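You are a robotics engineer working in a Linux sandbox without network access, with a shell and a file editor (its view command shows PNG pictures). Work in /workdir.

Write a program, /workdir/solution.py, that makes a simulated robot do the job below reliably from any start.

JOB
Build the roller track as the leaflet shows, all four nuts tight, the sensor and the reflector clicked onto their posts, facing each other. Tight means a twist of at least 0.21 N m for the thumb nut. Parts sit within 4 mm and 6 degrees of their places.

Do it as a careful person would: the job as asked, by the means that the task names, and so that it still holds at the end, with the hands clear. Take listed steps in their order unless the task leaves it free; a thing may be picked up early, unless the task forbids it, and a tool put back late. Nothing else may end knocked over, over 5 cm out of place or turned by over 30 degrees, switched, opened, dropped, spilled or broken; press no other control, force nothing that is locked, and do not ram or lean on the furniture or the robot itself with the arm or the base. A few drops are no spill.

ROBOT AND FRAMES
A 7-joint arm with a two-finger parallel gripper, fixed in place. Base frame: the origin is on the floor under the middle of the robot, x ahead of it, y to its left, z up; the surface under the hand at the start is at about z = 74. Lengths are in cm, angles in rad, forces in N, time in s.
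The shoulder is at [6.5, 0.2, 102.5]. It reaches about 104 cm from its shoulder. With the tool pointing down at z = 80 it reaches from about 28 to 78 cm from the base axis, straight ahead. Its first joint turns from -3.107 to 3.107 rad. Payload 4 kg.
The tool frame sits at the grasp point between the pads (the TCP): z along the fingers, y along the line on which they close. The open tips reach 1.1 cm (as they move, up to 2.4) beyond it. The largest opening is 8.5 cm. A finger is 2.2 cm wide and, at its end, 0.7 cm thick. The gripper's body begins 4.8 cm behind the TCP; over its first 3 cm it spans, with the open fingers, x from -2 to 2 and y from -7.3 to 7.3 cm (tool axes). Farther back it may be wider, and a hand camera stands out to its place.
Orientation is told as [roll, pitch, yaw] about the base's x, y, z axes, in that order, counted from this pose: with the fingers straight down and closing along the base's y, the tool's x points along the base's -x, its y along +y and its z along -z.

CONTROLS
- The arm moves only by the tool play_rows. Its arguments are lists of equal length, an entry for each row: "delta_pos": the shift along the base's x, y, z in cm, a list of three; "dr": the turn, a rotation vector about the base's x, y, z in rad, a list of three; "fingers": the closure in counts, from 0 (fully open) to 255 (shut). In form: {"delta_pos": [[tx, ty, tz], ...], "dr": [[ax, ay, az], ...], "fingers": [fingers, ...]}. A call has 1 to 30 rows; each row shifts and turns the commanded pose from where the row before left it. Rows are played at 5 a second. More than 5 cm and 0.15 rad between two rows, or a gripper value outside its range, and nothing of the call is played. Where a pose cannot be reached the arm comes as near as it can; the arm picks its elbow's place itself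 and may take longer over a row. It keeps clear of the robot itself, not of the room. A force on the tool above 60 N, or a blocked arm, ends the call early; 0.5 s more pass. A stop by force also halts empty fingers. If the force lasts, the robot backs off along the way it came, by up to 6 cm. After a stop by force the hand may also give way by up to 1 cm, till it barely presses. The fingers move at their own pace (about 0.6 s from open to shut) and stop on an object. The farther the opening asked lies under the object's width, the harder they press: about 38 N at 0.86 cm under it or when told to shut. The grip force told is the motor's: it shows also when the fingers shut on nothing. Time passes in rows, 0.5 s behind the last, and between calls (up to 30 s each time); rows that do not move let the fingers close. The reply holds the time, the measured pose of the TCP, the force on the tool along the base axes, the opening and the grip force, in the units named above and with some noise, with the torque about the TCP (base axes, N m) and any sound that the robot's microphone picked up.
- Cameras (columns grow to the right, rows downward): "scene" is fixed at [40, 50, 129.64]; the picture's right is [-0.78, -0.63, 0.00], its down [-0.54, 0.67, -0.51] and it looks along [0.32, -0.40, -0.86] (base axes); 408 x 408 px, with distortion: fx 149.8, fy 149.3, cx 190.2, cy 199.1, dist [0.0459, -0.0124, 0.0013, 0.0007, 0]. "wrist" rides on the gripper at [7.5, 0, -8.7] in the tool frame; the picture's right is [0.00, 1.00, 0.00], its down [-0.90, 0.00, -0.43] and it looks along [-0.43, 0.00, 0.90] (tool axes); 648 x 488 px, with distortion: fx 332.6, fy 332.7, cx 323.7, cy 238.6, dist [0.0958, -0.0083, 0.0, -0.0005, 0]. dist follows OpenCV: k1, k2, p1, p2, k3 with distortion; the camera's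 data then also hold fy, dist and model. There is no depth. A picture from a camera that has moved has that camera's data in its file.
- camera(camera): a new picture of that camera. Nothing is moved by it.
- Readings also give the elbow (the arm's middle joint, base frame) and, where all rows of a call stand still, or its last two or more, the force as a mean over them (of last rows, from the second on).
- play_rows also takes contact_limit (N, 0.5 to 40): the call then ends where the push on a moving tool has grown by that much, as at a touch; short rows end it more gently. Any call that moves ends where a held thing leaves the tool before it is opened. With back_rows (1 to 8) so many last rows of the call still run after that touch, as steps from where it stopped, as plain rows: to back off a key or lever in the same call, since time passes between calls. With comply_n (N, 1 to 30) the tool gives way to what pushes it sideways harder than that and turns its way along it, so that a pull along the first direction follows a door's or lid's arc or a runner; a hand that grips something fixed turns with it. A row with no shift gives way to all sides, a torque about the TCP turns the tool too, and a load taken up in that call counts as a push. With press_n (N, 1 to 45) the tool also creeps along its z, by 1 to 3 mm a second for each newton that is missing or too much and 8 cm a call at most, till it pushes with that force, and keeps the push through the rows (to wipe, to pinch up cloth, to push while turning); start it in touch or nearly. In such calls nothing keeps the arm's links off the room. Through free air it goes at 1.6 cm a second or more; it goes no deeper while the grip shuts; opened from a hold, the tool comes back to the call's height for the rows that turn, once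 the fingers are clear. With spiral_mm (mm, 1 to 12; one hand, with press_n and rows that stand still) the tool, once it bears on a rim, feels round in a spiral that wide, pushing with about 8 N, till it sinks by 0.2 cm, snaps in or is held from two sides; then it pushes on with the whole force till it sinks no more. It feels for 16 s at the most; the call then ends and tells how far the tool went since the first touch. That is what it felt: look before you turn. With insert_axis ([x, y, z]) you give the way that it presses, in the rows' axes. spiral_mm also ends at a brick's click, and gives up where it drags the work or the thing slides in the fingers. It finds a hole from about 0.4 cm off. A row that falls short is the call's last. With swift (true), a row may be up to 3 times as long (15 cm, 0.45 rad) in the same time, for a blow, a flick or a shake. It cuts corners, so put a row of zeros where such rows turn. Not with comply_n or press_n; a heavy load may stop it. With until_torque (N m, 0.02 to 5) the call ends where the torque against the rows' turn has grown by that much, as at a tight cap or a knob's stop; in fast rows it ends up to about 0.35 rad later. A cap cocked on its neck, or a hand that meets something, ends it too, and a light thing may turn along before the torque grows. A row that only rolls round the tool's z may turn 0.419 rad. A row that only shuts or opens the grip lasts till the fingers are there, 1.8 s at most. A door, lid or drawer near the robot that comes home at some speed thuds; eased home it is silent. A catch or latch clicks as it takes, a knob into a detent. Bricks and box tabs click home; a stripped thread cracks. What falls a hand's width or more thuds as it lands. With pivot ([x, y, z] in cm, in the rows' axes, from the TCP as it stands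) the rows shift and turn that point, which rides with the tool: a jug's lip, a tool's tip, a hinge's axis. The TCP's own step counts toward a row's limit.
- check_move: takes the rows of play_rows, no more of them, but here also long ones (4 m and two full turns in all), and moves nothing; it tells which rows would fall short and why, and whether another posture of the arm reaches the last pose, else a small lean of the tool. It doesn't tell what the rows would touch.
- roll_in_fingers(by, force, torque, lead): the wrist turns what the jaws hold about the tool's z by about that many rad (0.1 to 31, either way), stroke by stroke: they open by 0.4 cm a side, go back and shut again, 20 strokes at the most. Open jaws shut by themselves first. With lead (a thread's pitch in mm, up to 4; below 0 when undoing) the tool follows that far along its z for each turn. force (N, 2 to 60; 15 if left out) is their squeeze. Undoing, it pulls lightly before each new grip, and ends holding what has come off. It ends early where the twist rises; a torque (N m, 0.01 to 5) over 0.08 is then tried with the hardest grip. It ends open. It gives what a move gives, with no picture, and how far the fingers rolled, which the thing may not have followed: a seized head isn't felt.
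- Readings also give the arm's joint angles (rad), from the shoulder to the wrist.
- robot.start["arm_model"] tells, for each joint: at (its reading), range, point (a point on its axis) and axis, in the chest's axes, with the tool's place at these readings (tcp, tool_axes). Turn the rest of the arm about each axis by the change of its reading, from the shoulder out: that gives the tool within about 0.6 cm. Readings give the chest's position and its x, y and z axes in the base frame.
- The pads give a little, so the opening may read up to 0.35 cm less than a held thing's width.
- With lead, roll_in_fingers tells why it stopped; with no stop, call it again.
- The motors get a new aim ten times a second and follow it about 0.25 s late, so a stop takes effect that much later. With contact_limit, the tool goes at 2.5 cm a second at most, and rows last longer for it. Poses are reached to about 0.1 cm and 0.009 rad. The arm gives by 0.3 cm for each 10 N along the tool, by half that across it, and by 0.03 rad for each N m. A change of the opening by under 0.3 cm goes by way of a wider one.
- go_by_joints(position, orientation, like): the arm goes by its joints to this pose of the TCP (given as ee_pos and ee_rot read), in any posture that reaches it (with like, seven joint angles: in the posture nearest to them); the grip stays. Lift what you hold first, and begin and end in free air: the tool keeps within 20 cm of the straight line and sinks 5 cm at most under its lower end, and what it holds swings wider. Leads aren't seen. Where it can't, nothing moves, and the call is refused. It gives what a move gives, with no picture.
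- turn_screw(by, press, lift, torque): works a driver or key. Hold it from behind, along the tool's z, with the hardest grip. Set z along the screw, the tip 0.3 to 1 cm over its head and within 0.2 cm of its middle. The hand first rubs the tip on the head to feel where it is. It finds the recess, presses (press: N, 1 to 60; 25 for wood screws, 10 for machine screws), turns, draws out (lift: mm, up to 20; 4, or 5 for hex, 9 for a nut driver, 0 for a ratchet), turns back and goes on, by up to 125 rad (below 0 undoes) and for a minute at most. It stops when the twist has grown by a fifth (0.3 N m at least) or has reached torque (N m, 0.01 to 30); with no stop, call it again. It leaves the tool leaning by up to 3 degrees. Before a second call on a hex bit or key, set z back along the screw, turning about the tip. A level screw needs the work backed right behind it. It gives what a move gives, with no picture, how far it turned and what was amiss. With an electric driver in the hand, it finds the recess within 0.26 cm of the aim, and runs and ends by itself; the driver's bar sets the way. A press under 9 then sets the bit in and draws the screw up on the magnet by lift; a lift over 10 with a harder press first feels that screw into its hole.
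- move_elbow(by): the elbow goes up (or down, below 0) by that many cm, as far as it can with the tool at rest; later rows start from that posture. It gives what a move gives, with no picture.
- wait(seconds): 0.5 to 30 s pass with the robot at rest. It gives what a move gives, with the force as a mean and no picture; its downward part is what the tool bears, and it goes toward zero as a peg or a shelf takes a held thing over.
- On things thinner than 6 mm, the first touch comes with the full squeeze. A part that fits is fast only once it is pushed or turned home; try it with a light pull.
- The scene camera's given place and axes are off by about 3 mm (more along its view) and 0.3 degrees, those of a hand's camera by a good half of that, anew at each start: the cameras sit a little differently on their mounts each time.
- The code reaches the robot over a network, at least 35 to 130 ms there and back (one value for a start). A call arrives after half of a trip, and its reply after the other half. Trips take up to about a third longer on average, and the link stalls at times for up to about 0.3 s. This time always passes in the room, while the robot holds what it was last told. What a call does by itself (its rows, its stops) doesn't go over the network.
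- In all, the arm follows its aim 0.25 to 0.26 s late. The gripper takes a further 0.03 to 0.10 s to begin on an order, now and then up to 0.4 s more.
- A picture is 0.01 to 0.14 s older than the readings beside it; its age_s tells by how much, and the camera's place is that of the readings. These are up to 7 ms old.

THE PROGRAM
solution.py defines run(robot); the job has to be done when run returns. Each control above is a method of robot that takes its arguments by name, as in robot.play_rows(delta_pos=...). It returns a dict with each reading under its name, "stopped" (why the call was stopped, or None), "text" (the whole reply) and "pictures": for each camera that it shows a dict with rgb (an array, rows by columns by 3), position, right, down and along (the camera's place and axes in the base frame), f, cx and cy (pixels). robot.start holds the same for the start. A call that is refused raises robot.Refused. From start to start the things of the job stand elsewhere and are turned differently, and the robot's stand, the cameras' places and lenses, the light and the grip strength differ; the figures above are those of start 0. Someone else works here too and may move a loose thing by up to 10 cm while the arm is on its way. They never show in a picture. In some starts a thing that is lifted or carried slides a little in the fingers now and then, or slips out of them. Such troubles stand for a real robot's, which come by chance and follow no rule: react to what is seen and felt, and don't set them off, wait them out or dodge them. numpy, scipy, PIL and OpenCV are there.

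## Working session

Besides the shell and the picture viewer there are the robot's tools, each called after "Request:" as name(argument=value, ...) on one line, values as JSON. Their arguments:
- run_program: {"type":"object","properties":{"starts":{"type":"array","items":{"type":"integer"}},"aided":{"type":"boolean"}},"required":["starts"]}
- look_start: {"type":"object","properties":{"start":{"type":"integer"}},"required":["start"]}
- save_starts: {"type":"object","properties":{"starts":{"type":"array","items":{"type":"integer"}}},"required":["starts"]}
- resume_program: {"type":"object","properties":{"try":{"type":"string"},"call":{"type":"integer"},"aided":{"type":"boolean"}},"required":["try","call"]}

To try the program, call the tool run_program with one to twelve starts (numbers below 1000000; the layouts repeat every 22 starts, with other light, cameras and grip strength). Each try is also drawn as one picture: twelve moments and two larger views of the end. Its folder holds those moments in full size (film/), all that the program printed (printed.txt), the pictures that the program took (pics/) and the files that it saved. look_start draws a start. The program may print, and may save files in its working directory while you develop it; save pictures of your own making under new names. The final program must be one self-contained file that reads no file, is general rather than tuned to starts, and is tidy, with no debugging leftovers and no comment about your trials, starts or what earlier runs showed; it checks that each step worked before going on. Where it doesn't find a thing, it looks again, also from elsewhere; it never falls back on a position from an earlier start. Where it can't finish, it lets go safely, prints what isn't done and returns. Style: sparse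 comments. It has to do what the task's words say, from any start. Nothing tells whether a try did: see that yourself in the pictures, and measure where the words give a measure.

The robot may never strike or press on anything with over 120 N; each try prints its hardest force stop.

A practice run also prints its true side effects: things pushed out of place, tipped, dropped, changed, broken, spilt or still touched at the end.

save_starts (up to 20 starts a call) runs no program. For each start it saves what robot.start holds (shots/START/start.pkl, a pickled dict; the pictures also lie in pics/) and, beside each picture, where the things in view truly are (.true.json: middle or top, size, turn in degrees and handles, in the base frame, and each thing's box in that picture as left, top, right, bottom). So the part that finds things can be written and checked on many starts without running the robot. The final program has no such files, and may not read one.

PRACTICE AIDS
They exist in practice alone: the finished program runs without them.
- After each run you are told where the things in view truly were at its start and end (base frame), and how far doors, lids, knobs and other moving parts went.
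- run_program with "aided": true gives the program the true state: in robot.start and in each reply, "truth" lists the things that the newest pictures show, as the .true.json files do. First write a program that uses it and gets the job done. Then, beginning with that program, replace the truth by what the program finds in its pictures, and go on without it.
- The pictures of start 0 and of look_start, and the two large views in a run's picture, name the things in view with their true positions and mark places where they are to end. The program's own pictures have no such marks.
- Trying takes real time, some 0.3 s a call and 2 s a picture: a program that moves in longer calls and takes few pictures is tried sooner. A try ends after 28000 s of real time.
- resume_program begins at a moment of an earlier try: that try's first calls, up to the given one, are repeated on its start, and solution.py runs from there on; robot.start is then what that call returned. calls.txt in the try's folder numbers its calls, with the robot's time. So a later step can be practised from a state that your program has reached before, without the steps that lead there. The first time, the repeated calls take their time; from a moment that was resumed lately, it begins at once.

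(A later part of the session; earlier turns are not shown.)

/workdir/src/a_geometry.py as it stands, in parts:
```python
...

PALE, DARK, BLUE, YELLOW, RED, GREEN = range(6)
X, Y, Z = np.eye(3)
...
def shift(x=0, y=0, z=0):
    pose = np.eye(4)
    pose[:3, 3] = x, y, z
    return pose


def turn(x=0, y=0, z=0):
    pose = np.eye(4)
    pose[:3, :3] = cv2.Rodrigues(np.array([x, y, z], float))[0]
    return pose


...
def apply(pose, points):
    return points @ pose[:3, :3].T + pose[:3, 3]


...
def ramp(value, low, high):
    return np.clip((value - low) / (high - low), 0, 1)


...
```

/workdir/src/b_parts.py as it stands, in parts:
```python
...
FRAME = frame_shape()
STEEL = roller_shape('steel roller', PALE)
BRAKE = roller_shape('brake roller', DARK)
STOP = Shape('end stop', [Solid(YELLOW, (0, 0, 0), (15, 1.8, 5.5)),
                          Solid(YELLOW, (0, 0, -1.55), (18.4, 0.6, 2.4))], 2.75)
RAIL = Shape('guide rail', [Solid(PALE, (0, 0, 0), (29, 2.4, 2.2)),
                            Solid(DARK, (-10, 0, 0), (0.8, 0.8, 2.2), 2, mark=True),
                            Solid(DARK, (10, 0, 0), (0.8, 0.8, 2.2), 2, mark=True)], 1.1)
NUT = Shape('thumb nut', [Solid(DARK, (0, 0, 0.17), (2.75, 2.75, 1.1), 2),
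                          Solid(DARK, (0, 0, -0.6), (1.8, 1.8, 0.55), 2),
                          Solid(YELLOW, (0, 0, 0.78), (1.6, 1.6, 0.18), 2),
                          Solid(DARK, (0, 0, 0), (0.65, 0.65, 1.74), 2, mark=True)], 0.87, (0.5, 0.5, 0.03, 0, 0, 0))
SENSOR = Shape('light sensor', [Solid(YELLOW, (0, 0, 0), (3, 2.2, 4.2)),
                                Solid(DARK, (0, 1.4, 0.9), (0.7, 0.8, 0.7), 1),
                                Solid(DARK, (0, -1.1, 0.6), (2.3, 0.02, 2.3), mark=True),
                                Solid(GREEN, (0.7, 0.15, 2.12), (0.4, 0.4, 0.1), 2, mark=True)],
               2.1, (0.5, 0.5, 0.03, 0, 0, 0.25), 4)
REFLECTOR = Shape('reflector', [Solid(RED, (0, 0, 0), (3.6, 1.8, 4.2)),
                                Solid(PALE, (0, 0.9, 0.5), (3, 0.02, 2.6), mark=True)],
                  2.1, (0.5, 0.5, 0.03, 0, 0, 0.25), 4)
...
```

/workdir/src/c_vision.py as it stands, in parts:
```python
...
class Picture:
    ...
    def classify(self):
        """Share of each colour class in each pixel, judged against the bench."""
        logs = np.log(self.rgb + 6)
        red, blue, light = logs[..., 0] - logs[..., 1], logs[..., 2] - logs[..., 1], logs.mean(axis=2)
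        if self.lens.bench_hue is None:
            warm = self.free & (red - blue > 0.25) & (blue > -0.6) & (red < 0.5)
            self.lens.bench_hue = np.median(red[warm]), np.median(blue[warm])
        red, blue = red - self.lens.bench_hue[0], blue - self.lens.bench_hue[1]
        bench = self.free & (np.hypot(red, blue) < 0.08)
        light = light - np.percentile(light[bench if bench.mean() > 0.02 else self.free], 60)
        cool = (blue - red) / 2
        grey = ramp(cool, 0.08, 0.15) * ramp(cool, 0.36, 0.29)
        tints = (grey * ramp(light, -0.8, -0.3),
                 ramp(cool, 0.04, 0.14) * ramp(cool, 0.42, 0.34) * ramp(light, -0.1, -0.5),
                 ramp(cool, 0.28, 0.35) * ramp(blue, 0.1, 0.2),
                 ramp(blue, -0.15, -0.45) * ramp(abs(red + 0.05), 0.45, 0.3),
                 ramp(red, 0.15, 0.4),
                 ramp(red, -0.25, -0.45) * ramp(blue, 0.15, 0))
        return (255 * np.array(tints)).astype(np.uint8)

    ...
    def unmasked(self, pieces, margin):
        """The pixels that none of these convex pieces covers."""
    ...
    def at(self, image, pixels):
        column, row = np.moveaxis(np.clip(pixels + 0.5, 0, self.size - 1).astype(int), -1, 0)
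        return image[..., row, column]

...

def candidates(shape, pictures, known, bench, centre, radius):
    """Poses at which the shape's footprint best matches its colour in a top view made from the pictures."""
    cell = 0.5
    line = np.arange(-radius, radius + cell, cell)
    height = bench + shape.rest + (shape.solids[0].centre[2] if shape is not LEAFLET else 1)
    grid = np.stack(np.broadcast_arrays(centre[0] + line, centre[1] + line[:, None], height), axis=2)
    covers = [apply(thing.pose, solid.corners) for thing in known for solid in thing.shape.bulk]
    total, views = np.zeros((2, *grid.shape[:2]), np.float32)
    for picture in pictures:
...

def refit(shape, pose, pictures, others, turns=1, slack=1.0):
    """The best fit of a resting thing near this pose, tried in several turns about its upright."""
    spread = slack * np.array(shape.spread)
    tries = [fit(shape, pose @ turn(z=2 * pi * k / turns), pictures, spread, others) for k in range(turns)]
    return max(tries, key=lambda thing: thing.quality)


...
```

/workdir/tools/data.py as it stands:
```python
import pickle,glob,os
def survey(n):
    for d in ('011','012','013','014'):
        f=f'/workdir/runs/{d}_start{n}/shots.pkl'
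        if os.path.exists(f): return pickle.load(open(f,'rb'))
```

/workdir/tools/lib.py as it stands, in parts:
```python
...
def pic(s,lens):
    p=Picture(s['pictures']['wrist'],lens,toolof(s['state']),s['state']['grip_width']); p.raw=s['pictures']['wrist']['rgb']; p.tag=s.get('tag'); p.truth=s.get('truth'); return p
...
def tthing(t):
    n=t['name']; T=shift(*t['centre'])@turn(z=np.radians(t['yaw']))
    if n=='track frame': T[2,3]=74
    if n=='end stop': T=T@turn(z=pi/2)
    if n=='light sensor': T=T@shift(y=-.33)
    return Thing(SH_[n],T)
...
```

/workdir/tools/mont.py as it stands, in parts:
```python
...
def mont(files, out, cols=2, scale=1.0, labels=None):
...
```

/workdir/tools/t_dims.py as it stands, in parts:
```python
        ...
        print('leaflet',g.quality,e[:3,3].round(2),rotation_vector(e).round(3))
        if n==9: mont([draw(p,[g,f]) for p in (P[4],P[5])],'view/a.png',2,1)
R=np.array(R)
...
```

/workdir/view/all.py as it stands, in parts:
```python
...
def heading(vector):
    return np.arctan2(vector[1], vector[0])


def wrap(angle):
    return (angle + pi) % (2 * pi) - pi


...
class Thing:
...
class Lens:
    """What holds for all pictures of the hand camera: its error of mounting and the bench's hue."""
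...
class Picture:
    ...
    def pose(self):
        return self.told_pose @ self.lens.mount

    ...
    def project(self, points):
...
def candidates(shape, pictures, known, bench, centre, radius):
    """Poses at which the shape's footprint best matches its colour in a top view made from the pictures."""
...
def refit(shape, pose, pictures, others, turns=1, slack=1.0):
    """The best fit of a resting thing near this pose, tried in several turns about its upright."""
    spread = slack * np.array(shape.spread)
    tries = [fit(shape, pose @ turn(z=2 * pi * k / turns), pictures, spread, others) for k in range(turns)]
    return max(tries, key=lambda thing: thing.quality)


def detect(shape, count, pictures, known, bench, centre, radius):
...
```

View /workdir/view/layouts.png

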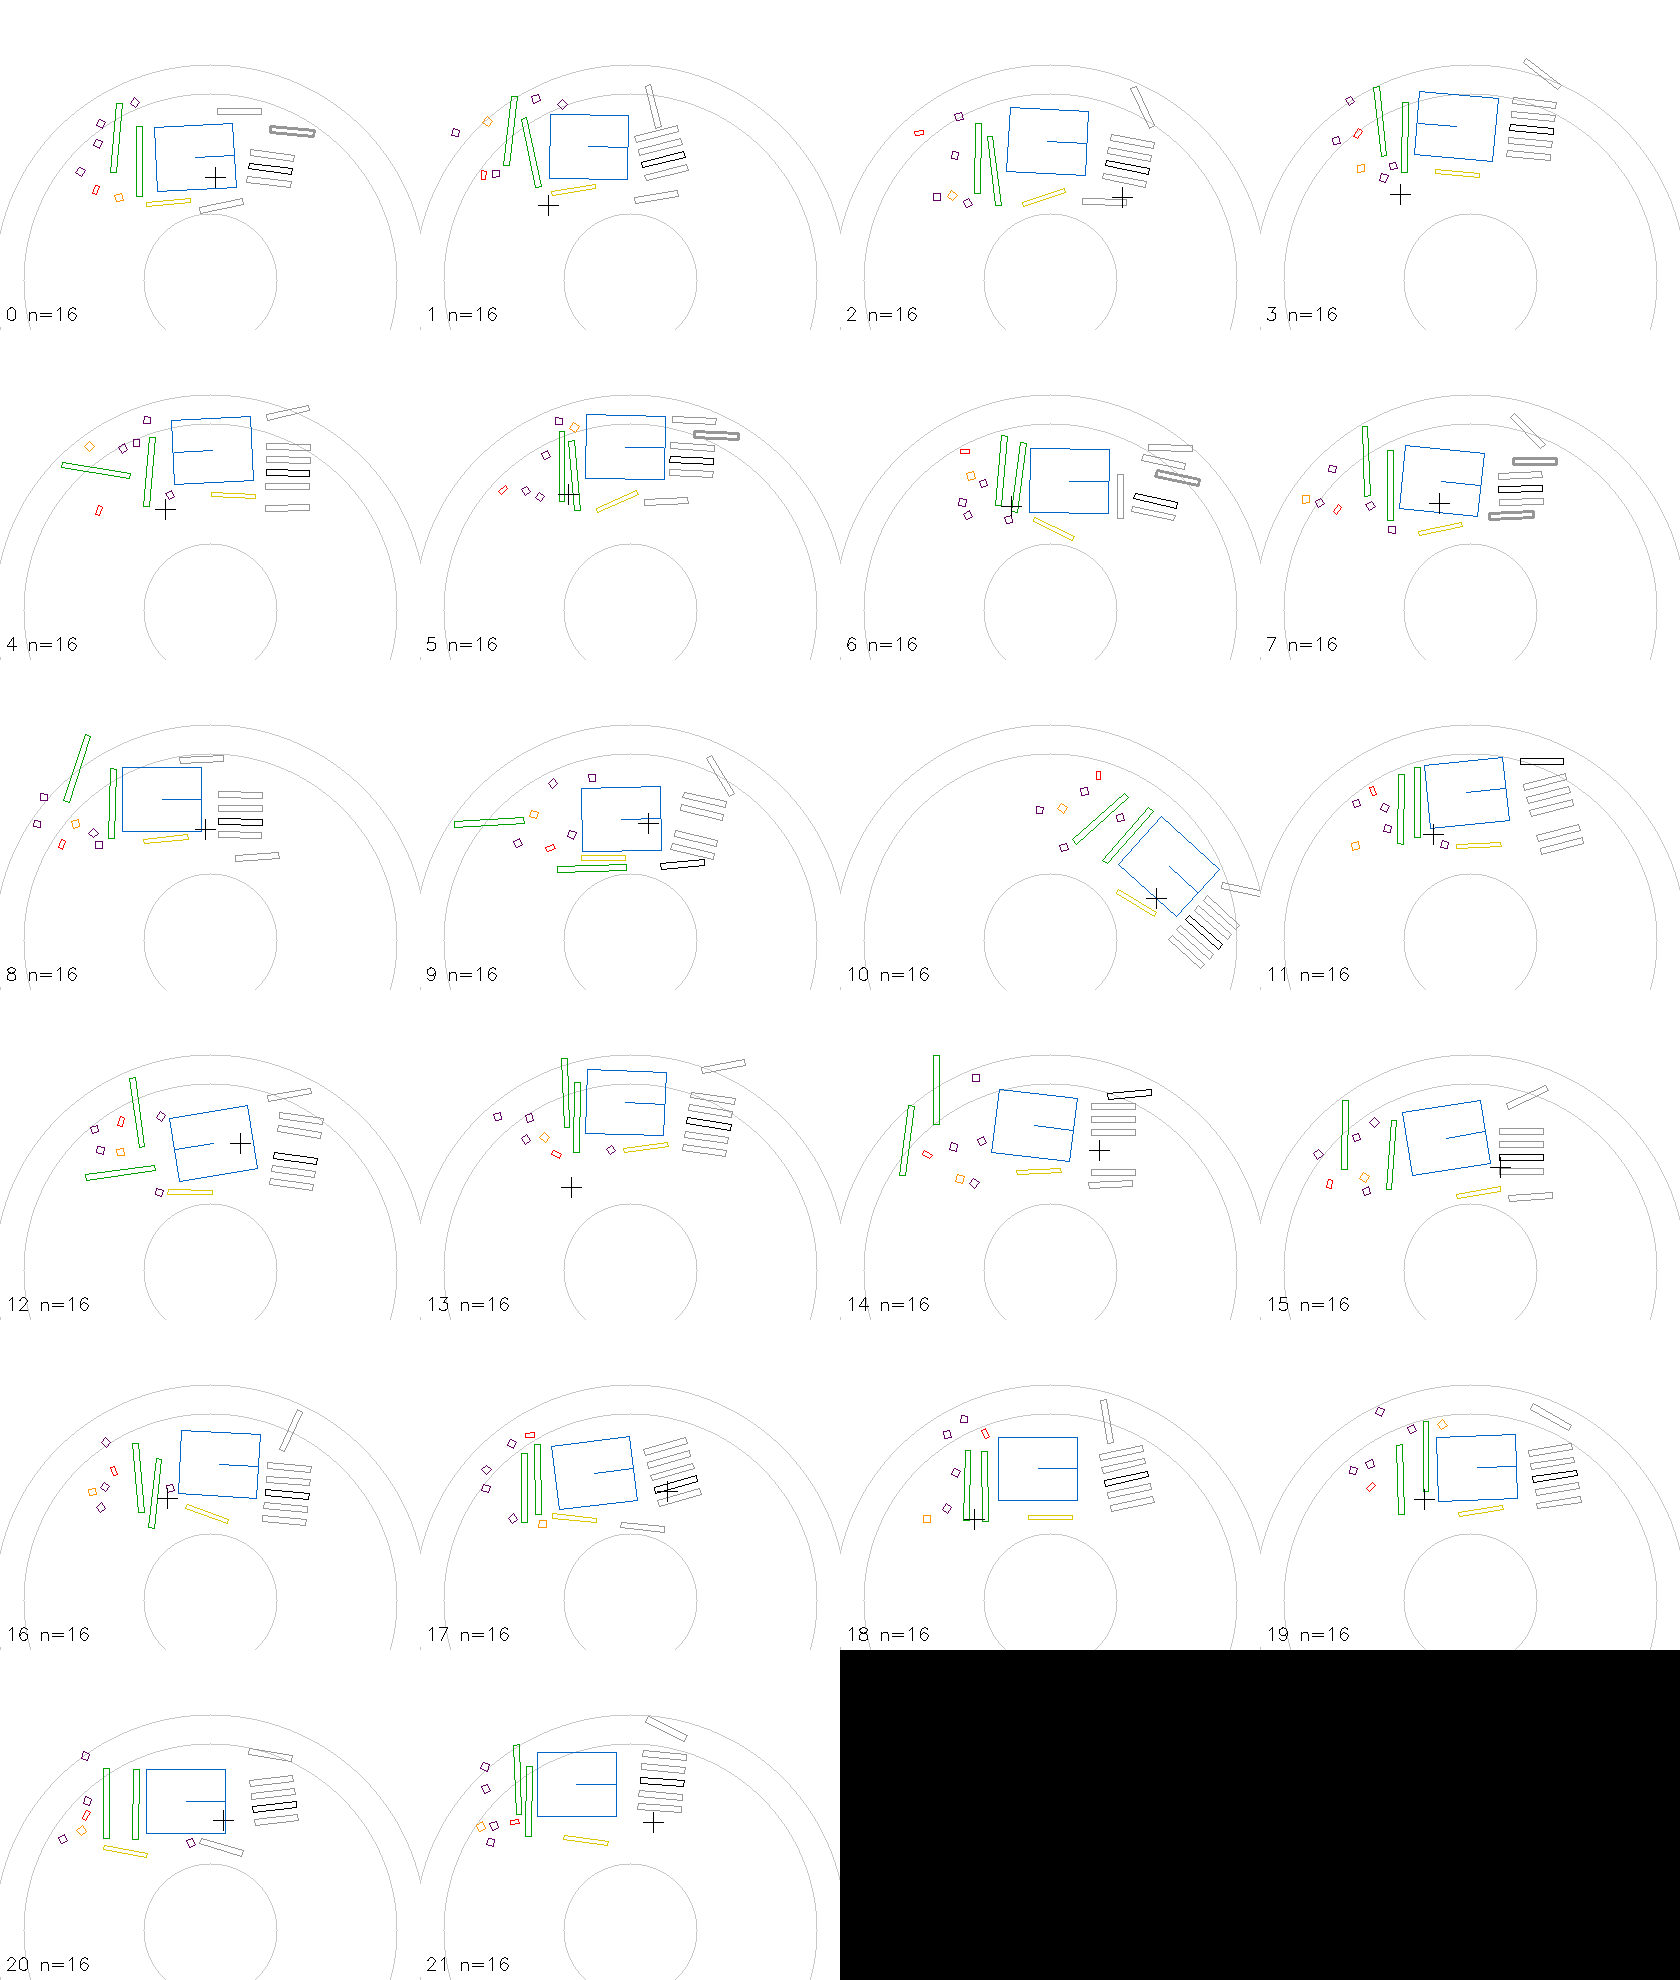

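```bash
cd /workdir && python - <<'E'
import re
s=open('src/b_parts.py').read()
print(s[-300:])
E
cat > tools/t_parts.py <<'E'
from lib import *
def load(n,idx=range(11)):
    S=survey(n); L=Lens(); F,L.mount=pickle.load(open(f'view/cal{n}.pkl','rb')); L.margin=11
    return S,[pic(S[i],L) for i in idx],Thing(FRAME,F)
if __name__=='__main__':
  for n in eval(sys.argv[1]):
    S,P,F=load(n); T=[tthing(t) for t in S[0]['truth0']]; known=[F]; out=[]; t0=time.time()
    for sh,c in((RAIL,2),(STOP,1),(BRAKE,1),(STEEL,5),(SENSOR,1),(REFLECTOR,1),(NUT,4)):
        f=detect(sh,c+2,P,known,74,F.place,65); known+=f[:c]; o=sh.name.split()[-1][:4]+':'
        for k,t in enumerate(f):
            tt=min((u for u in T if u.shape is sh),key=lambda u:norm(u.place-t.place),default=None)
            d=norm(tt.place-t.place) if tt else 99
            a=wrap(heading(t.pose[:3,0])-heading(tt.pose[:3,0])) if tt else 0
            if sh not in(SENSOR,REFLECTOR): a=wrap(2*a)/2
            o+=' %s%.2f(%.1f%s)'%('|' if k==c else '',t.quality,d,' a%.2f'%a if abs(a)>.06 and sh is not NUT else '')
        out.append(o+(' MISSING' if len(f)<c else ''))
    print(n,'%.0fs'%(time.time()-t0),' '.join(out),flush=True)
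E
export OMP_NUM_THREADS=1; (python tools/t_parts.py "[0,1,3,4,5,6]" > view/o1.txt 2>&1 &) ; python tools/t_parts.py "range(7,13)"; sleep 20; cat view/o1.txt
```

```text
Shape('reflector', [Solid(RED, (0, 0, 0), (3.6, 1.8, 4.2)),
                                Solid(PALE, (0, 0.9, 0.5), (3, 0.02, 2.6), mark=True)],
                  2.1, (0.5, 0.5, 0.03, 0, 0, 0.25), 4)
LEAFLET = Shape('leaflet', [Solid(PALE, (0, 0.2, 14.85), (42, 0.4, 29.7))], 0)
GOOD_FIT = 0.3



7 21s rail: 0.81(0.0) 0.73(0.1) |0.33(76.9 a1.57) 0.32(62.7 a-1.57) stop: 0.69(0.1) |0.31(77.1 a1.02) roll: 0.65(0.2) roll: 0.58(0.1) 0.55(0.1) 0.53(0.2) 0.49(0.4) 0.41(0.1) sens: 0.49(0.0) refl: 0.84(0.1) nut: 0.66(0.1) 0.64(0.1) MISSING
8 19s rail: 0.80(0.1) 0.73(0.1) |0.32(31.1 a-1.44) stop: 0.81(0.1) |0.44(74.9 a1.11) roll: 0.69(0.1) roll: 0.70(0.1) 0.63(0.1) 0.63(0.1) 0.59(0.1) MISSING sens: MISSING refl: 0.83(0.1) nut: 0.75(0.1) 0.74(0.2) 0.71(0.1) 0.70(0.1)
9 19s rail: 0.76(0.2) 0.39(63.0) |0.32(46.6 a0.23) stop: 0.77(0.1) |0.36(82.9 a1.23) roll: 0.61(0.1) roll: 0.66(0.1) 0.61(0.1) 0.49(73.8 a-1.00) 0.49(0.9) 0.45(0.4) |0.45(0.9) 0.44(35.6 a0.26) sens: 0.50(0.2) refl: 0.71(0.2) nut: 0.68(0.1) 0.66(0.2) 0.66(0.2) MISSING
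10 19s rail: 0.79(0.3) 0.77(0.2) |0.32(27.6 a-1.52) 0.32(23.9 a-1.55) stop: 0.52(1.7) roll: 0.72(0.2) roll: 0.64(0.0) 0.62(0.3) 0.57(0.1) 0.56(0.1) 0.52(0.3) |0.34(70.1 a0.73) 0.30(86.3) sens: 0.55(0.3) refl: 0.66(0.3) nut: 0.78(0.2) 0.72(0.2) 0.63(0.2) 0.32(52.4)
11 20s rail: 0.80(0.1) 0.76(0.1) |0.50(59.8 a-1.55) 0.32(44.0 a1.48) stop: 0.78(0.1) roll: 0.65(0.2) |0.31(86.6 a-1.56) roll: 0.65(0.1) 0.65(0.1) 0.58(0.3) 0.57(0.3) 0.56(0.3) |0.40(94.1 a-0.24) 0.40(68.2 a1.30) sens: 0.48(0.1 a-0.10) |0.42(58.5 a3.08) refl: 0.67(0.1) nut: 0.68(0.2) 0.66(0.2) 0.62(0.2) MISSING
12 20s rail: 0.75(0.1) 0.70(0.1) |0.34(54.0 a1.44) 0.31(36.2 a1.48) stop: 0.61(1.4) roll: 0.68(0.1) |0.35(73.4 a-1.41) roll: 0.66(0.1) 0.65(87.5 a0.16) 0.63(0.1) 0.62(0.5) 0.59(0.3) |0.46(0.5) 0.38(41.2 a0.12) sens: 0.57(0.2) refl: 0.64(0.2) nut: 0.71(0.0) 0.69(0.2) 0.63(0.1) MISSING
0 19s rail: 0.83(0.1) 0.82(0.2) |0.38(43.7 a-1.47) 0.30(77.8 a1.57) stop: 0.49(1.4) |0.42(86.5 a1.11) roll: 0.70(0.1) |0.39(76.2 a0.19) roll: 0.67(0.2) 0.67(0.2) 0.64(0.2) 0.59(0.1) 0.54(0.2) |0.41(65.6 a-0.18) 0.35(27.3 a1.44) sens: 0.54(0.2) refl: 0.82(0.2) nut: 0.72(0.2) 0.71(0.2) 0.69(0.2) 0.67(0.2)
1 19s rail: 0.73(0.2) 0.70(0.2) |0.31(41.7 a1.28) stop: 0.71(0.2) roll: 0.63(0.2) roll: 0.57(0.2) 0.51(0.2) 0.50(0.1) 0.47(0.3) 0.38(26.1 a-0.45) |0.33(68.1 a-0.18) sens: 0.41(0.2 a0.10) refl: 0.83(0.1 a3.09) nut: 0.65(0.1) 0.63(0.2) 0.63(0.1) 0.62(0.2)
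3 20s rail: 0.87(0.1) 0.81(0.1) |0.34(37.6 a1.55) stop: 0.76(0.1) roll: 0.69(0.1) roll: 0.65(0.0) 0.64(0.1) 0.61(0.1) 0.59(0.1) 0.55(0.1) |0.53(26.4 a0.64) 0.37(54.5 a0.13) sens: 0.48(0.1) refl: 0.88(0.1) nut: 0.72(0.1) 0.71(0.1) 0.70(0.1) 0.63(0.0)
4 17s rail: 0.84(0.0) 0.69(0.0) |0.35(30.2 a-1.50) stop: 0.84(0.1) roll: 0.66(0.1) roll: 0.78(0.2) 0.73(0.1) 0.62(0.1) 0.61(0.1) 0.52(0.1) |0.45(50.8 a-0.24) 0.45(24.8 a-0.23) sens: 0.48(0.1) |0.36(107.5 a-1.08) refl: 0.88(0.1 a-3.13) nut: 0.76(0.0) 0.75(0.0) 0.73(0.1) 0.72(0.0) |0.32(22.9)
5 21s rail: 0.87(0.0) 0.84(0.1) |0.38(32.3 a1.51) stop: 0.84(0.1) roll: 0.70(0.0) roll: 0.64(0.0) 0.61(0.1) 0.59(0.2) 0.58(0.1) 0.57(0.2) |0.44(21.5) 0.43(47.7) sens: 0.51(0.1) |0.35(79.1 a1.74) refl: 0.92(0.1) |0.45(67.3 a1.44) 0.31(2.5 a-3.10) nut: 0.69(0.1) 0.68(0.1) 0.34(25.1) MISSING
6 21s rail: 0.85(0.1) 0.85(0.1) |0.38(28.6 a-1.52) 0.34(38.7 a-1.48) stop: 0.48(1.2) roll: 0.77(0.1) |0.31(77.5 a-1.36) roll: 0.69(0.1) 0.65(0.0) 0.62(0.1) 0.59(0.3) 0.58(0.1) |0.45(64.1) sens: 0.51(0.1) |0.32(101.3 a-0.33) refl: 0.88(0.1) nut: 0.73(0.1) 0.66(0.1) MISSING
```

```bash
cd /workdir && cat > tools/t_dbg.py <<'E'
from t_parts import *
tiles=[]
for n in (7,9,11,12,5,6,10):
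    S,P,F=load(n); T=[tthing(t) for t in S[0]['truth0']]
    known=[F]+[t for t in T[1:] if t.shape is not NUT]
    C=list(itertools.islice(candidates(NUT,P,known,74,F.place,65),30))
    for t in T:
        if t.shape is NUT:
            d=[norm(c[:3,3]-t.place) for c in C]; k=int(np.argmin(d))
            q=refit(NUT,C[k],P,known); q0=refit(NUT,t.pose,P,known)
            print(n,(t.place-F.place).round(0),'rank',k,'of',len(C),'d %.1f q %.2f d %.1f q0 %.2f'%(d[k],q.quality,norm(q.place-t.place),q0.quality))
E
OMP_NUM_THREADS=1 python tools/t_dbg.py
```

```text
7 [ 5. 46.  1.] rank 2 of 30 d 0.1 q 0.64 d 0.1 q0 0.62
7 [-10.  30.   1.] rank 8 of 30 d 0.4 q 0.66 d 0.1 q0 0.65
7 [-9. 51.  1.] rank 10 of 30 d 0.1 q 0.62 d 0.0 q0 0.62
7 [-20.  21.   1.] rank 18 of 30 d 0.2 q 0.55 d 0.1 q0 0.54
9 [-10.  43.   1.] rank 18 of 30 d 0.3 q 0.60 d 0.1 q0 0.60
9 [17. 12.  1.] rank 3 of 30 d 0.3 q 0.68 d 0.1 q0 0.68
9 [-6. 21.  1.] rank 7 of 30 d 0.3 q 0.66 d 0.2 q0 0.65
9 [15. 29.  1.] rank 5 of 30 d 0.2 q 0.66 d 0.2 q0 0.66
11 [-6. 34.  1.] rank 2 of 30 d 0.3 q 0.66 d 0.2 q0 0.66
11 [-22.   9.   1.] rank 4 of 30 d 0.3 q 0.68 d 0.2 q0 0.67
11 [-5. 46.  1.] rank 11 of 30 d 0.1 q 0.56 d 0.1 q0 0.56
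11 [-15.  33.   1.] rank 6 of 30 d 0.1 q 0.62 d 0.2 q0 0.62
12 [11. 22.  1.] rank 2 of 30 d 0.4 q 0.71 d 0.0 q0 0.72
12 [-20.  23.   1.] rank 8 of 30 d 0.4 q 0.63 d 0.1 q0 0.64
12 [ 6. 49.  1.] rank 4 of 30 d 0.2 q 0.69 d 0.2 q0 0.68
12 [-3. 47.  1.] rank 29 of 30 d 0.3 q 0.62 d 0.2 q0 0.61
5 [-18.  42.   1.] rank 11 of 30 d 0.1 q 0.60 d 0.1 q0 0.60
5 [-21.  36.   1.] rank 10 of 30 d 0.2 q 0.64 d 0.0 q0 0.63
5 [-3. 33.  1.] rank 7 of 30 d 0.2 q 0.69 d 0.1 q0 0.68
5 [11. 28.  1.] rank 3 of 30 d 0.3 q 0.68 d 0.1 q0 0.68
6 [-9. 45.  1.] rank 4 of 30 d 0.3 q 0.66 d 0.1 q0 0.66
6 [-16.  25.   1.] rank 13 of 30 d 0.2 q 0.57 d 0.1 q0 0.57
6 [-14.  42.   1.] rank 3 of 30 d 0.2 q 0.73 d 0.1 q0 0.72
6 [-1. 36.  1.] rank 11 of 30 d 0.2 q 0.67 d 0.0 q0 0.68
10 [31. 35.  1.] rank 18 of 30 d 0.4 q 0.59 d 0.2 q0 0.60
10 [ 8. 44.  1.] rank 5 of 30 d 0.5 q 0.78 d 0.2 q0 0.75
10 [24. 54.  1.] rank 9 of 30 d 0.3 q 0.72 d 0.2 q0 0.72
10 [20. 20.  1.] rank 2 of 30 d 0.3 q 0.63 d 0.2 q0 0.62
```

```bash
cd /workdir && cat > tools/t_dbg.py <<'E'
from t_parts import *
tiles=[]
for n in (12,9):
    S,P,F=load(n); T=[tthing(t) for t in S[0]['truth0']]
    known=[F]+[t for t in T[1:] if t.shape is not NUT]
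    C=list(itertools.islice(candidates(NUT,P,known,74,F.place,65),30))
    for p in P[2:6]:
        im=np.uint8(p.raw)[...,::-1].copy()
        for k,c in enumerate(C):
            u=p.project(c[:3,3]); cv2.circle(im,tuple(np.int32(u).tolist()),12,(0,255,0)); cv2.putText(im,str(k),tuple(np.int32(u+10).tolist()),0,.5,(0,0,255))
        tiles.append(im)
mont(tiles,'view/a.png',3,.9)
E
OMP_NUM_THREADS=1 python tools/t_dbg.py
```

```text
(no output)
```

View /workdir/view/a.png

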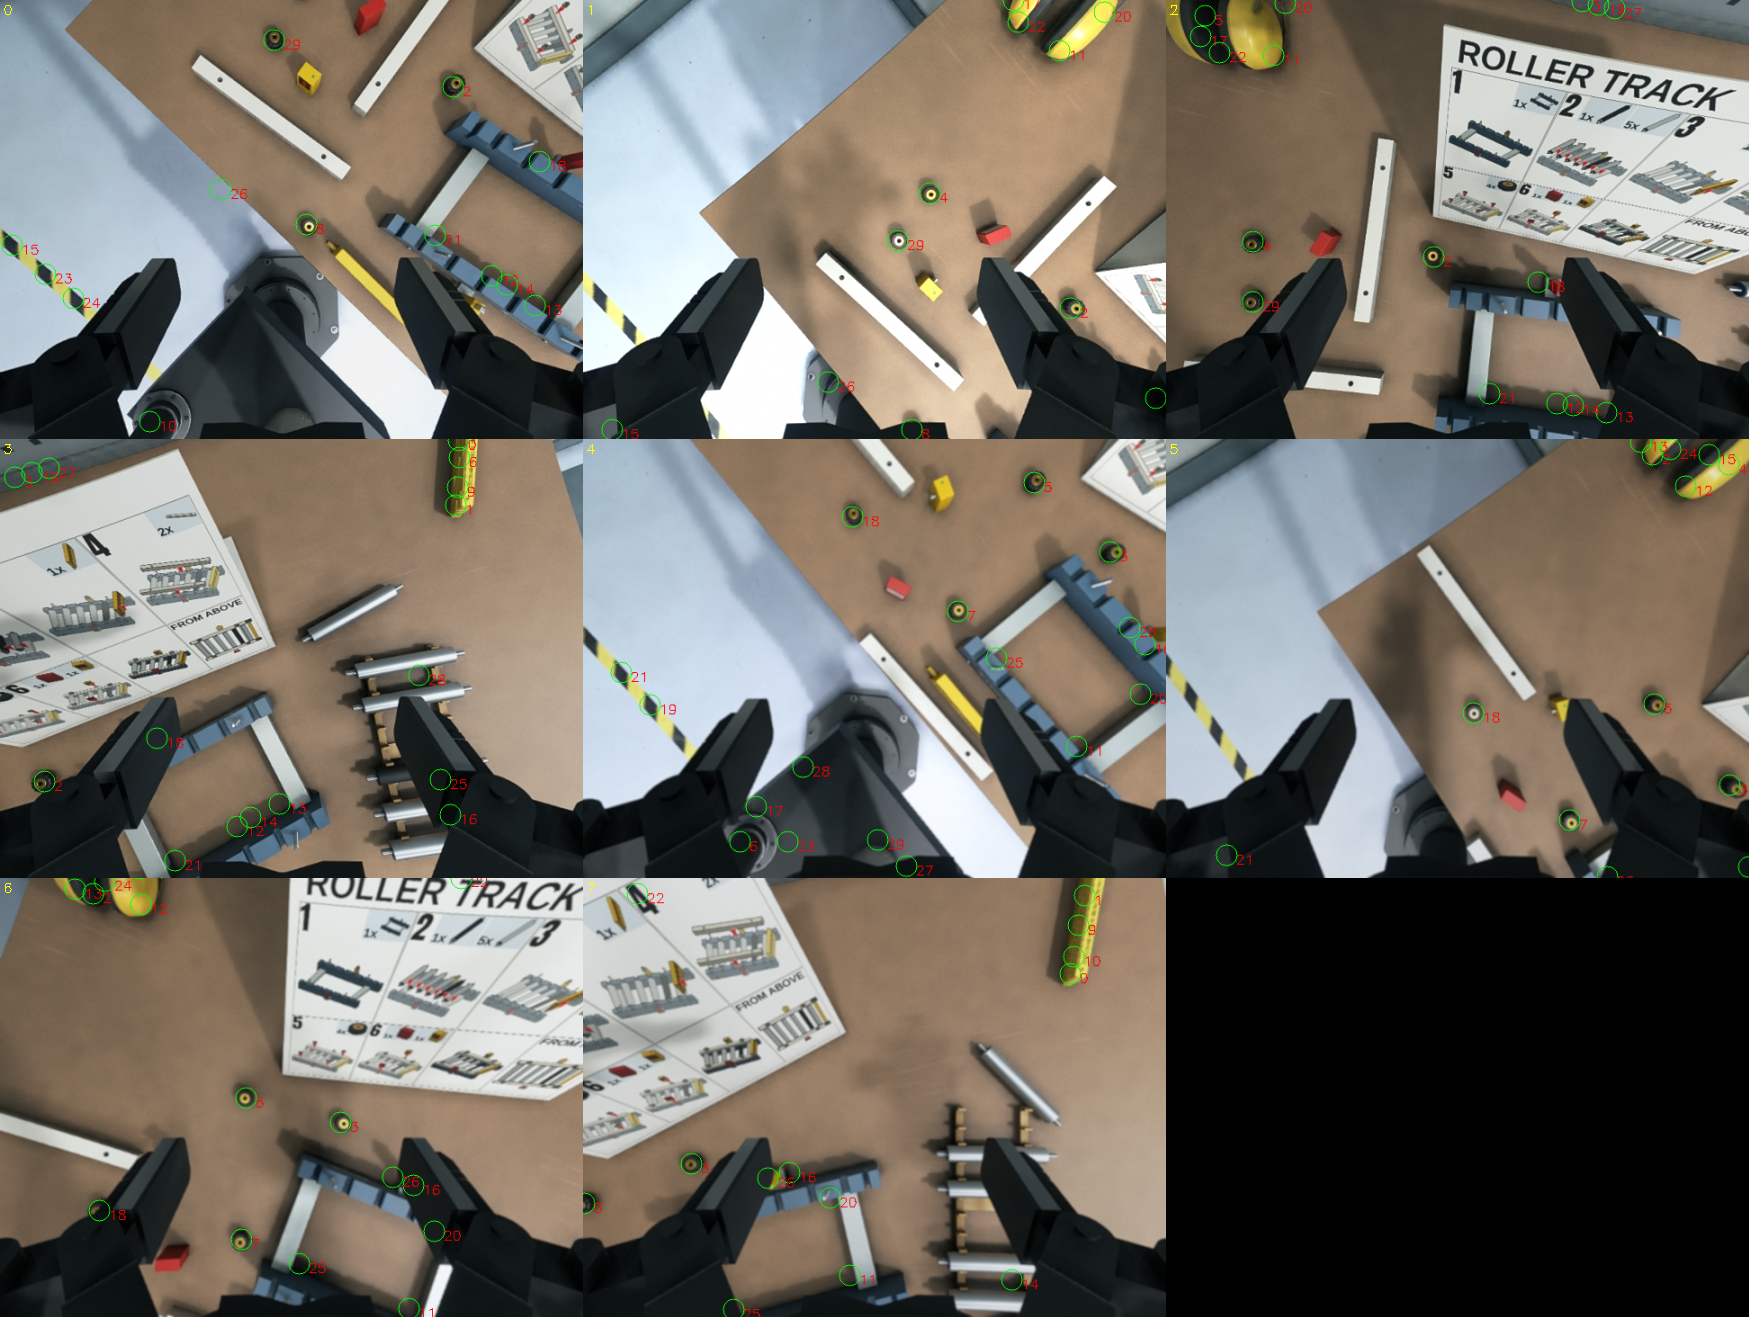

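```bash
cd /workdir && python - <<'E'
s=open('src/a_geometry.py').read()
s=s.replace("PALE, DARK, BLUE, YELLOW, RED, GREEN = range(6)","PALE, DARK, BLUE, YELLOW, RED, GREEN, BENCH = range(7)")
open('src/a_geometry.py','w').write(s)
s=open('src/c_vision.py').read()
s=s.replace("""                 ramp(red, -0.25, -0.45) * ramp(blue, 0.15, 0))""","""                 ramp(red, -0.25, -0.45) * ramp(blue, 0.15, 0),
                 ramp(np.hypot(red, blue), 0.18, 0.1) * ramp(light, -1.3, -0.9))""")
i=s.index('def candidates'); j=s.index('def refit')
s=s[:i]+'''def top_view(pictures, known, colours, grid):
    """The share of each colour at the grid's points, averaged over the pictures that show them."""
    covers = [apply(thing.pose, solid.corners) for thing in known for solid in thing.shape.bulk]
    total, views = 0, 0
    for picture in pictures:
        pixels = picture.project(grid)
        seen = picture.at(picture.free & picture.unmasked(covers, 3), pixels)
        total = total + seen * picture.at(np.array([cv2.blur(picture.tints[c], (3, 3)) for c in colours]), pixels)
        views = views + seen
    return np.float32(total / np.maximum(views, 1) / 255), views > 0


def candidates(shape, pictures, known, bench, centre, radius):
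    """Poses at which the shape's footprint best matches its colour, with bench round about."""
    cell = 0.5
    line = np.arange(-radius, radius + cell, cell)
    height = bench + shape.rest + shape.solids[0].centre[2]
    grid = np.stack(np.broadcast_arrays(centre[0] + line, centre[1] + line[:, None], height), axis=2)
    (colour, bare), seen = top_view(pictures, known, (shape.colour, BENCH), grid)
    reach = int(norm(shape.corners[:, :2], axis=1).max() / cell) + 8
    offsets = np.arange(-reach, reach + 1) * cell
    plane = np.stack(np.broadcast_arrays(offsets, offsets[:, None], 0), axis=2)
    footprint = [solid for solid in shape.bulk if solid.colour == shape.colour][:None if shape is FRAME else 1]

    def mean(image, weights):
        return cv2.filter2D(np.float32(image), -1, weights / weights.sum(), borderType=cv2.BORDER_CONSTANT)

    best, best_yaw = np.zeros((2, *seen.shape))
    for yaw in np.linspace(0, pi, 1 if shape is NUT else 3 * reach // 2, endpoint=False):
        local = apply(turn(z=-yaw), plane)
        outside = np.min([(abs(local - s.centre) - s.half)[..., :2].max(axis=2) for s in footprint], axis=0)
        inner, ring = ramp(outside, 0.1, -0.4), ramp(outside, 0.3, 0.8) * ramp(outside, 1.8, 1.3)
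        around = ramp(outside, 0.8, 1.3) * ramp(outside, 3.5, 3)
        response = (mean(colour, inner) - mean(colour, ring)) * ramp(mean(bare + 0.6 * ~seen, around), 0.1, 0.45)
        best_yaw[response > best] = yaw
        best = np.maximum(best, response)
    best[~seen | (norm(grid[..., :2], axis=2) > 108)] = 0
    while best.max() > 0.2:
        peak = np.unravel_index(best.argmax(), best.shape)
        pose = shift(*grid[peak][:2], bench + shape.rest) @ turn(z=best_yaw[peak])
        yield pose
        half = abs(shape.corners).max(axis=0)
        best[(abs(apply(inv(pose), grid))[..., :2] < (0.8 * half[0] + 1, half[1] + 1)).all(axis=2)] = 0


'''+s[j:]
open('src/c_vision.py','w').write(s)
E
export OMP_NUM_THREADS=1; (python tools/t_parts.py "[0,1,3,4,5,6]" > view/o1.txt 2>&1 &) ; python tools/t_parts.py "range(7,13)"; sleep 10; cat view/o1.txt
```

```text
7 18s rail: MISSING stop: 0.30(82.1 a1.02) roll: MISSING roll: 0.54(39.6 a-0.08) 0.33(33.4 a-0.74) MISSING sens: 0.50(0.0) refl: MISSING nut: MISSING
8 13s rail: MISSING stop: 0.44(74.9 a1.12) roll: MISSING roll: 0.70(31.6 a-0.09) 0.47(50.1 a1.23) MISSING sens: MISSING refl: 0.83(0.1) nut: 0.74(0.2) 0.72(0.1) MISSING
9 18s rail: 0.44(4.3) 0.38(49.9) |0.36(50.7 a-1.28) stop: 0.36(82.9 a1.24) roll: MISSING roll: 0.48(73.6 a-1.00) 0.38(79.8 a0.25) 0.31(40.4) MISSING sens: 0.50(0.2) refl: MISSING nut: 0.67(45.8) MISSING
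10 17s rail: 0.33(27.3 a-1.51) MISSING stop: MISSING roll: MISSING roll: 0.49(0.6) 0.32(103.3 a0.97) MISSING sens: 0.56(0.3) refl: 0.66(0.3) nut: 0.78(0.2) MISSING
11 16s rail: MISSING stop: 0.79(0.1) roll: MISSING roll: 0.36(28.7 a0.95) MISSING sens: 0.48(0.1 a-0.11) refl: MISSING nut: MISSING
12 19s rail: 0.60(44.8 a-0.13) 0.38(90.5 a-0.14) |0.32(30.0 a0.06) stop: MISSING roll: 0.33(94.7 a0.16) roll: 0.39(86.9 a0.16) 0.35(58.9 a-0.12) 0.33(62.4 a-1.55) MISSING sens: MISSING refl: MISSING nut: 0.35(32.3) MISSING
0 19s rail: 0.48(67.6 a1.56) 0.36(59.1 a-1.57) |0.30(69.3 a-0.15) stop: 0.42(86.5 a1.12) roll: MISSING roll: 0.38(57.9 a-0.19) 0.36(27.4 a1.44) MISSING sens: MISSING refl: 0.83(0.2) nut: 0.65(50.5) MISSING
1 14s rail: 0.38(82.5 a1.36) MISSING stop: 0.37(83.9 a1.14) roll: MISSING roll: 0.37(29.0 a-0.13) 0.31(28.3 a-0.45) MISSING sens: 0.40(0.2 a0.14) refl: 0.80(0.2) nut: MISSING
3 12s rail: MISSING stop: MISSING roll: MISSING roll: MISSING sens: MISSING refl: MISSING nut: 0.72(0.1) MISSING
4 14s rail: 0.69(0.0) MISSING stop: MISSING roll: MISSING roll: MISSING sens: 0.48(0.1) |0.33(106.9 a2.45) refl: 0.88(0.1) nut: MISSING
5 13s rail: MISSING stop: MISSING roll: MISSING roll: 0.59(0.2) MISSING sens: 0.42(79.4 a2.21) refl: 0.56(1.1) |0.51(1.3 a3.04) nut: 0.37(24.9) MISSING
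6 19s rail: 0.39(50.3 a0.13) 0.32(36.9 a0.13) stop: MISSING roll: 0.31(77.5 a-1.36) roll: 0.37(86.7 a-1.53) MISSING sens: 0.32(101.6 a2.55) |0.30(34.1 a-1.37) refl: 0.88(0.1) nut: MISSING
```

```bash
cd /workdir && sed -i 's/    total, views = 0, 0$/    total, views = np.zeros(1), 0/' src/c_vision.py
export OMP_NUM_THREADS=1; (python tools/t_parts.py "[0,1,3,4,5,6]" > view/o1.txt 2>&1 &) ; python tools/t_parts.py "range(7,13)"; sleep 10; cat view/o1.txt
```

```text
7 24s rail: 0.81(0.0) 0.73(0.1) |0.31(37.2 a-1.43) stop: 0.69(0.1) |0.39(83.9 a0.99) roll: 0.66(0.2) roll: 0.58(0.1) 0.55(0.1) 0.50(52.3 a0.91) 0.49(0.4) 0.48(0.2) |0.42(26.1 a0.91) 0.42(0.1) sens: 0.49(0.0) refl: 0.84(0.1) nut: 0.64(0.1) MISSING
8 23s rail: 0.80(0.1) 0.72(0.1) |0.32(31.3 a-1.44) stop: 0.81(0.1) |0.44(74.9 a1.12) roll: 0.69(0.1) roll: 0.70(0.1) 0.63(0.1) 0.63(0.1) 0.58(0.1) 0.43(8.2) |0.42(0.8) 0.39(26.4) sens: 0.51(0.1) refl: 0.83(0.1) |0.31(2.4 a-3.08) nut: 0.75(0.1) 0.74(0.2) 0.71(0.1) 0.70(0.1)
9 25s rail: 0.76(0.2) 0.32(46.6 a0.23) stop: 0.57(1.1) |0.36(82.9 a1.24) roll: 0.61(0.1) roll: 0.64(0.1) 0.60(0.1) 0.56(35.1 a0.51) 0.55(0.2) 0.48(73.6 a-1.00) |0.44(0.8) 0.44(1.2) sens: 0.51(0.2) refl: 0.71(0.1) nut: 0.68(0.1) 0.66(0.2) MISSING
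10 25s rail: 0.79(0.3) 0.77(0.2) |0.34(73.9 a1.51) 0.33(31.3 a-1.54) stop: 0.51(1.7) roll: 0.72(0.2) roll: 0.64(0.2) 0.62(0.0) 0.57(0.1) 0.56(0.1) 0.46(0.5) |0.38(24.2 a-0.49) 0.37(104.3 a1.52) sens: 0.55(0.3) refl: 0.66(0.3) nut: 0.63(0.2) MISSING
11 24s rail: 0.80(0.1) 0.76(0.1) |0.31(44.7 a1.48) stop: 0.51(1.1) roll: 0.65(0.2) roll: 0.64(0.2) 0.62(0.3) 0.57(0.3) 0.56(0.3) 0.51(0.5) |0.40(39.5 a-0.35) 0.36(17.0 a-0.35) sens: 0.49(0.1 a-0.08) refl: 0.67(0.1) nut: 0.68(0.2) 0.66(0.2) 0.62(0.2) MISSING
12 24s rail: 0.75(0.1) 0.70(0.1) |0.32(36.2 a1.48) stop: 0.61(1.4) roll: 0.68(0.4) roll: 0.66(0.1) 0.62(0.5) 0.59(0.3) 0.54(0.8) 0.47(0.4) |0.45(47.7 a-0.13) 0.45(21.0 a-0.11) sens: 0.57(0.2) refl: 0.64(0.2) nut: 0.71(0.0) 0.41(51.5) MISSING
0 25s rail: 0.83(0.1) 0.82(0.2) |0.38(43.7 a-1.47) 0.31(76.9 a1.57) stop: 0.49(1.4) |0.41(86.5 a1.12) roll: 0.70(0.1) |0.47(25.9 a0.33) roll: 0.67(0.2) 0.67(0.2) 0.63(0.2) 0.59(0.1) 0.58(36.2 a-0.18) |0.54(0.2) 0.50(28.1 a0.12) sens: 0.54(0.2) refl: 0.82(0.2) nut: 0.72(0.2) 0.71(0.2) 0.69(0.2) 0.67(0.2)
1 23s rail: 0.73(0.2) 0.70(0.2) |0.33(42.0 a1.28) stop: 0.72(0.2) |0.36(82.3 a1.08) roll: 0.62(0.2) |0.32(23.1 a1.28) roll: 0.57(0.2) 0.52(0.3) 0.51(0.1) 0.46(0.3) 0.46(42.7 a1.24) |0.43(33.4 a-0.18) 0.40(17.0 a1.25) sens: 0.41(0.2 a0.11) refl: 0.81(0.2) nut: 0.65(0.1) 0.63(0.1) 0.63(0.2) MISSING
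3 26s rail: 0.87(0.1) 0.81(0.1) |0.33(31.1 a1.43) stop: 0.76(0.1) roll: 0.69(0.1) |0.31(20.6 a-1.55) roll: 0.63(0.1) 0.61(0.1) 0.59(0.1) 0.56(0.7) 0.54(0.1) |0.53(26.4 a0.64) 0.42(52.2) sens: 0.49(0.1) refl: 0.88(0.1) nut: 0.71(0.1) 0.63(0.0) MISSING
4 23s rail: 0.84(0.0) 0.69(0.0) |0.35(30.2 a-1.50) stop: 0.84(0.1) roll: 0.66(0.1) roll: 0.78(0.2) 0.74(0.1) 0.62(0.1) 0.60(0.1) 0.53(0.1) |0.47(25.8 a-0.24) 0.44(51.3 a-0.24) sens: 0.48(0.1) |0.34(107.1 a2.36) refl: 0.88(0.1) nut: 0.76(0.0) 0.75(0.0) 0.73(0.1) 0.72(0.0)
5 26s rail: 0.87(0.0) 0.84(0.1) |0.37(39.1 a1.42) stop: 0.84(0.1) roll: 0.70(0.0) roll: 0.64(0.0) 0.61(0.1) 0.59(0.1) 0.58(0.2) 0.57(0.2) |0.44(21.5) 0.43(47.7) sens: 0.51(0.1) |0.42(79.4 a2.21) refl: 0.93(0.1 a3.11) |0.35(2.4 a3.00) nut: 0.69(0.1) 0.68(0.1) 0.64(0.0) 0.60(0.1) |0.37(24.9)
6 25s rail: 0.85(0.1) 0.85(0.1) |0.37(36.5 a-1.52) 0.31(36.8 a0.13) stop: 0.43(1.6) roll: 0.77(0.1) |0.52(14.8 a-1.39) roll: 0.70(0.1) 0.65(0.0) 0.62(0.1) 0.58(0.3) 0.57(0.2) |0.50(30.1) 0.49(47.2 a1.52) sens: 0.51(0.1) |0.32(101.5 a2.55) 0.30(34.1 a-1.37) refl: 0.88(0.1) nut: 0.73(0.1) 0.66(0.1) 0.57(0.1) MISSING
```

```bash
cd /workdir && cat > tools/t_dbg.py <<'E'
from t_parts import *
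tiles=[]
for n in (7,9,0):
    S,P,F=load(n); T=[tthing(t) for t in S[0]['truth0']]
    line=np.arange(-65,65.5,.5); c=F.place
    grid=np.stack(np.broadcast_arrays(c[0]+line,c[1]+line[:,None],75.2),axis=2)
    v,seen=top_view(P,[F],(PALE,DARK,BENCH),grid)
    for sh,k in((STEEL,0),(NUT,1)):
        known=[F]+[t for t in T[1:] if t.shape is not sh]
        v,seen=top_view(P,known,(sh.colour,BENCH),grid)
        im=cv2.resize(np.uint8(np.dstack([v[0]*255,v[0]*255,v[1]*255])+(~seen)[...,None]*np.array([60,0,0])),None,fx=2.2,fy=2.2)
        for k,q in enumerate(itertools.islice(candidates(sh,P,known,74,F.place,65),12)):
            u=np.int32((q[:2,3]-c[:2]+65)*4.4); cv2.circle(im,tuple(u.tolist()),10,(0,255,0)); cv2.putText(im,str(k),tuple((u+10).tolist()),0,.5,(0,255,0))
        tiles.append(im)
mont(tiles[0::2]+tiles[1::2],'view/a.png',3,1)
E
OMP_NUM_THREADS=1 python tools/t_dbg.py
```

```text
(no output)
```

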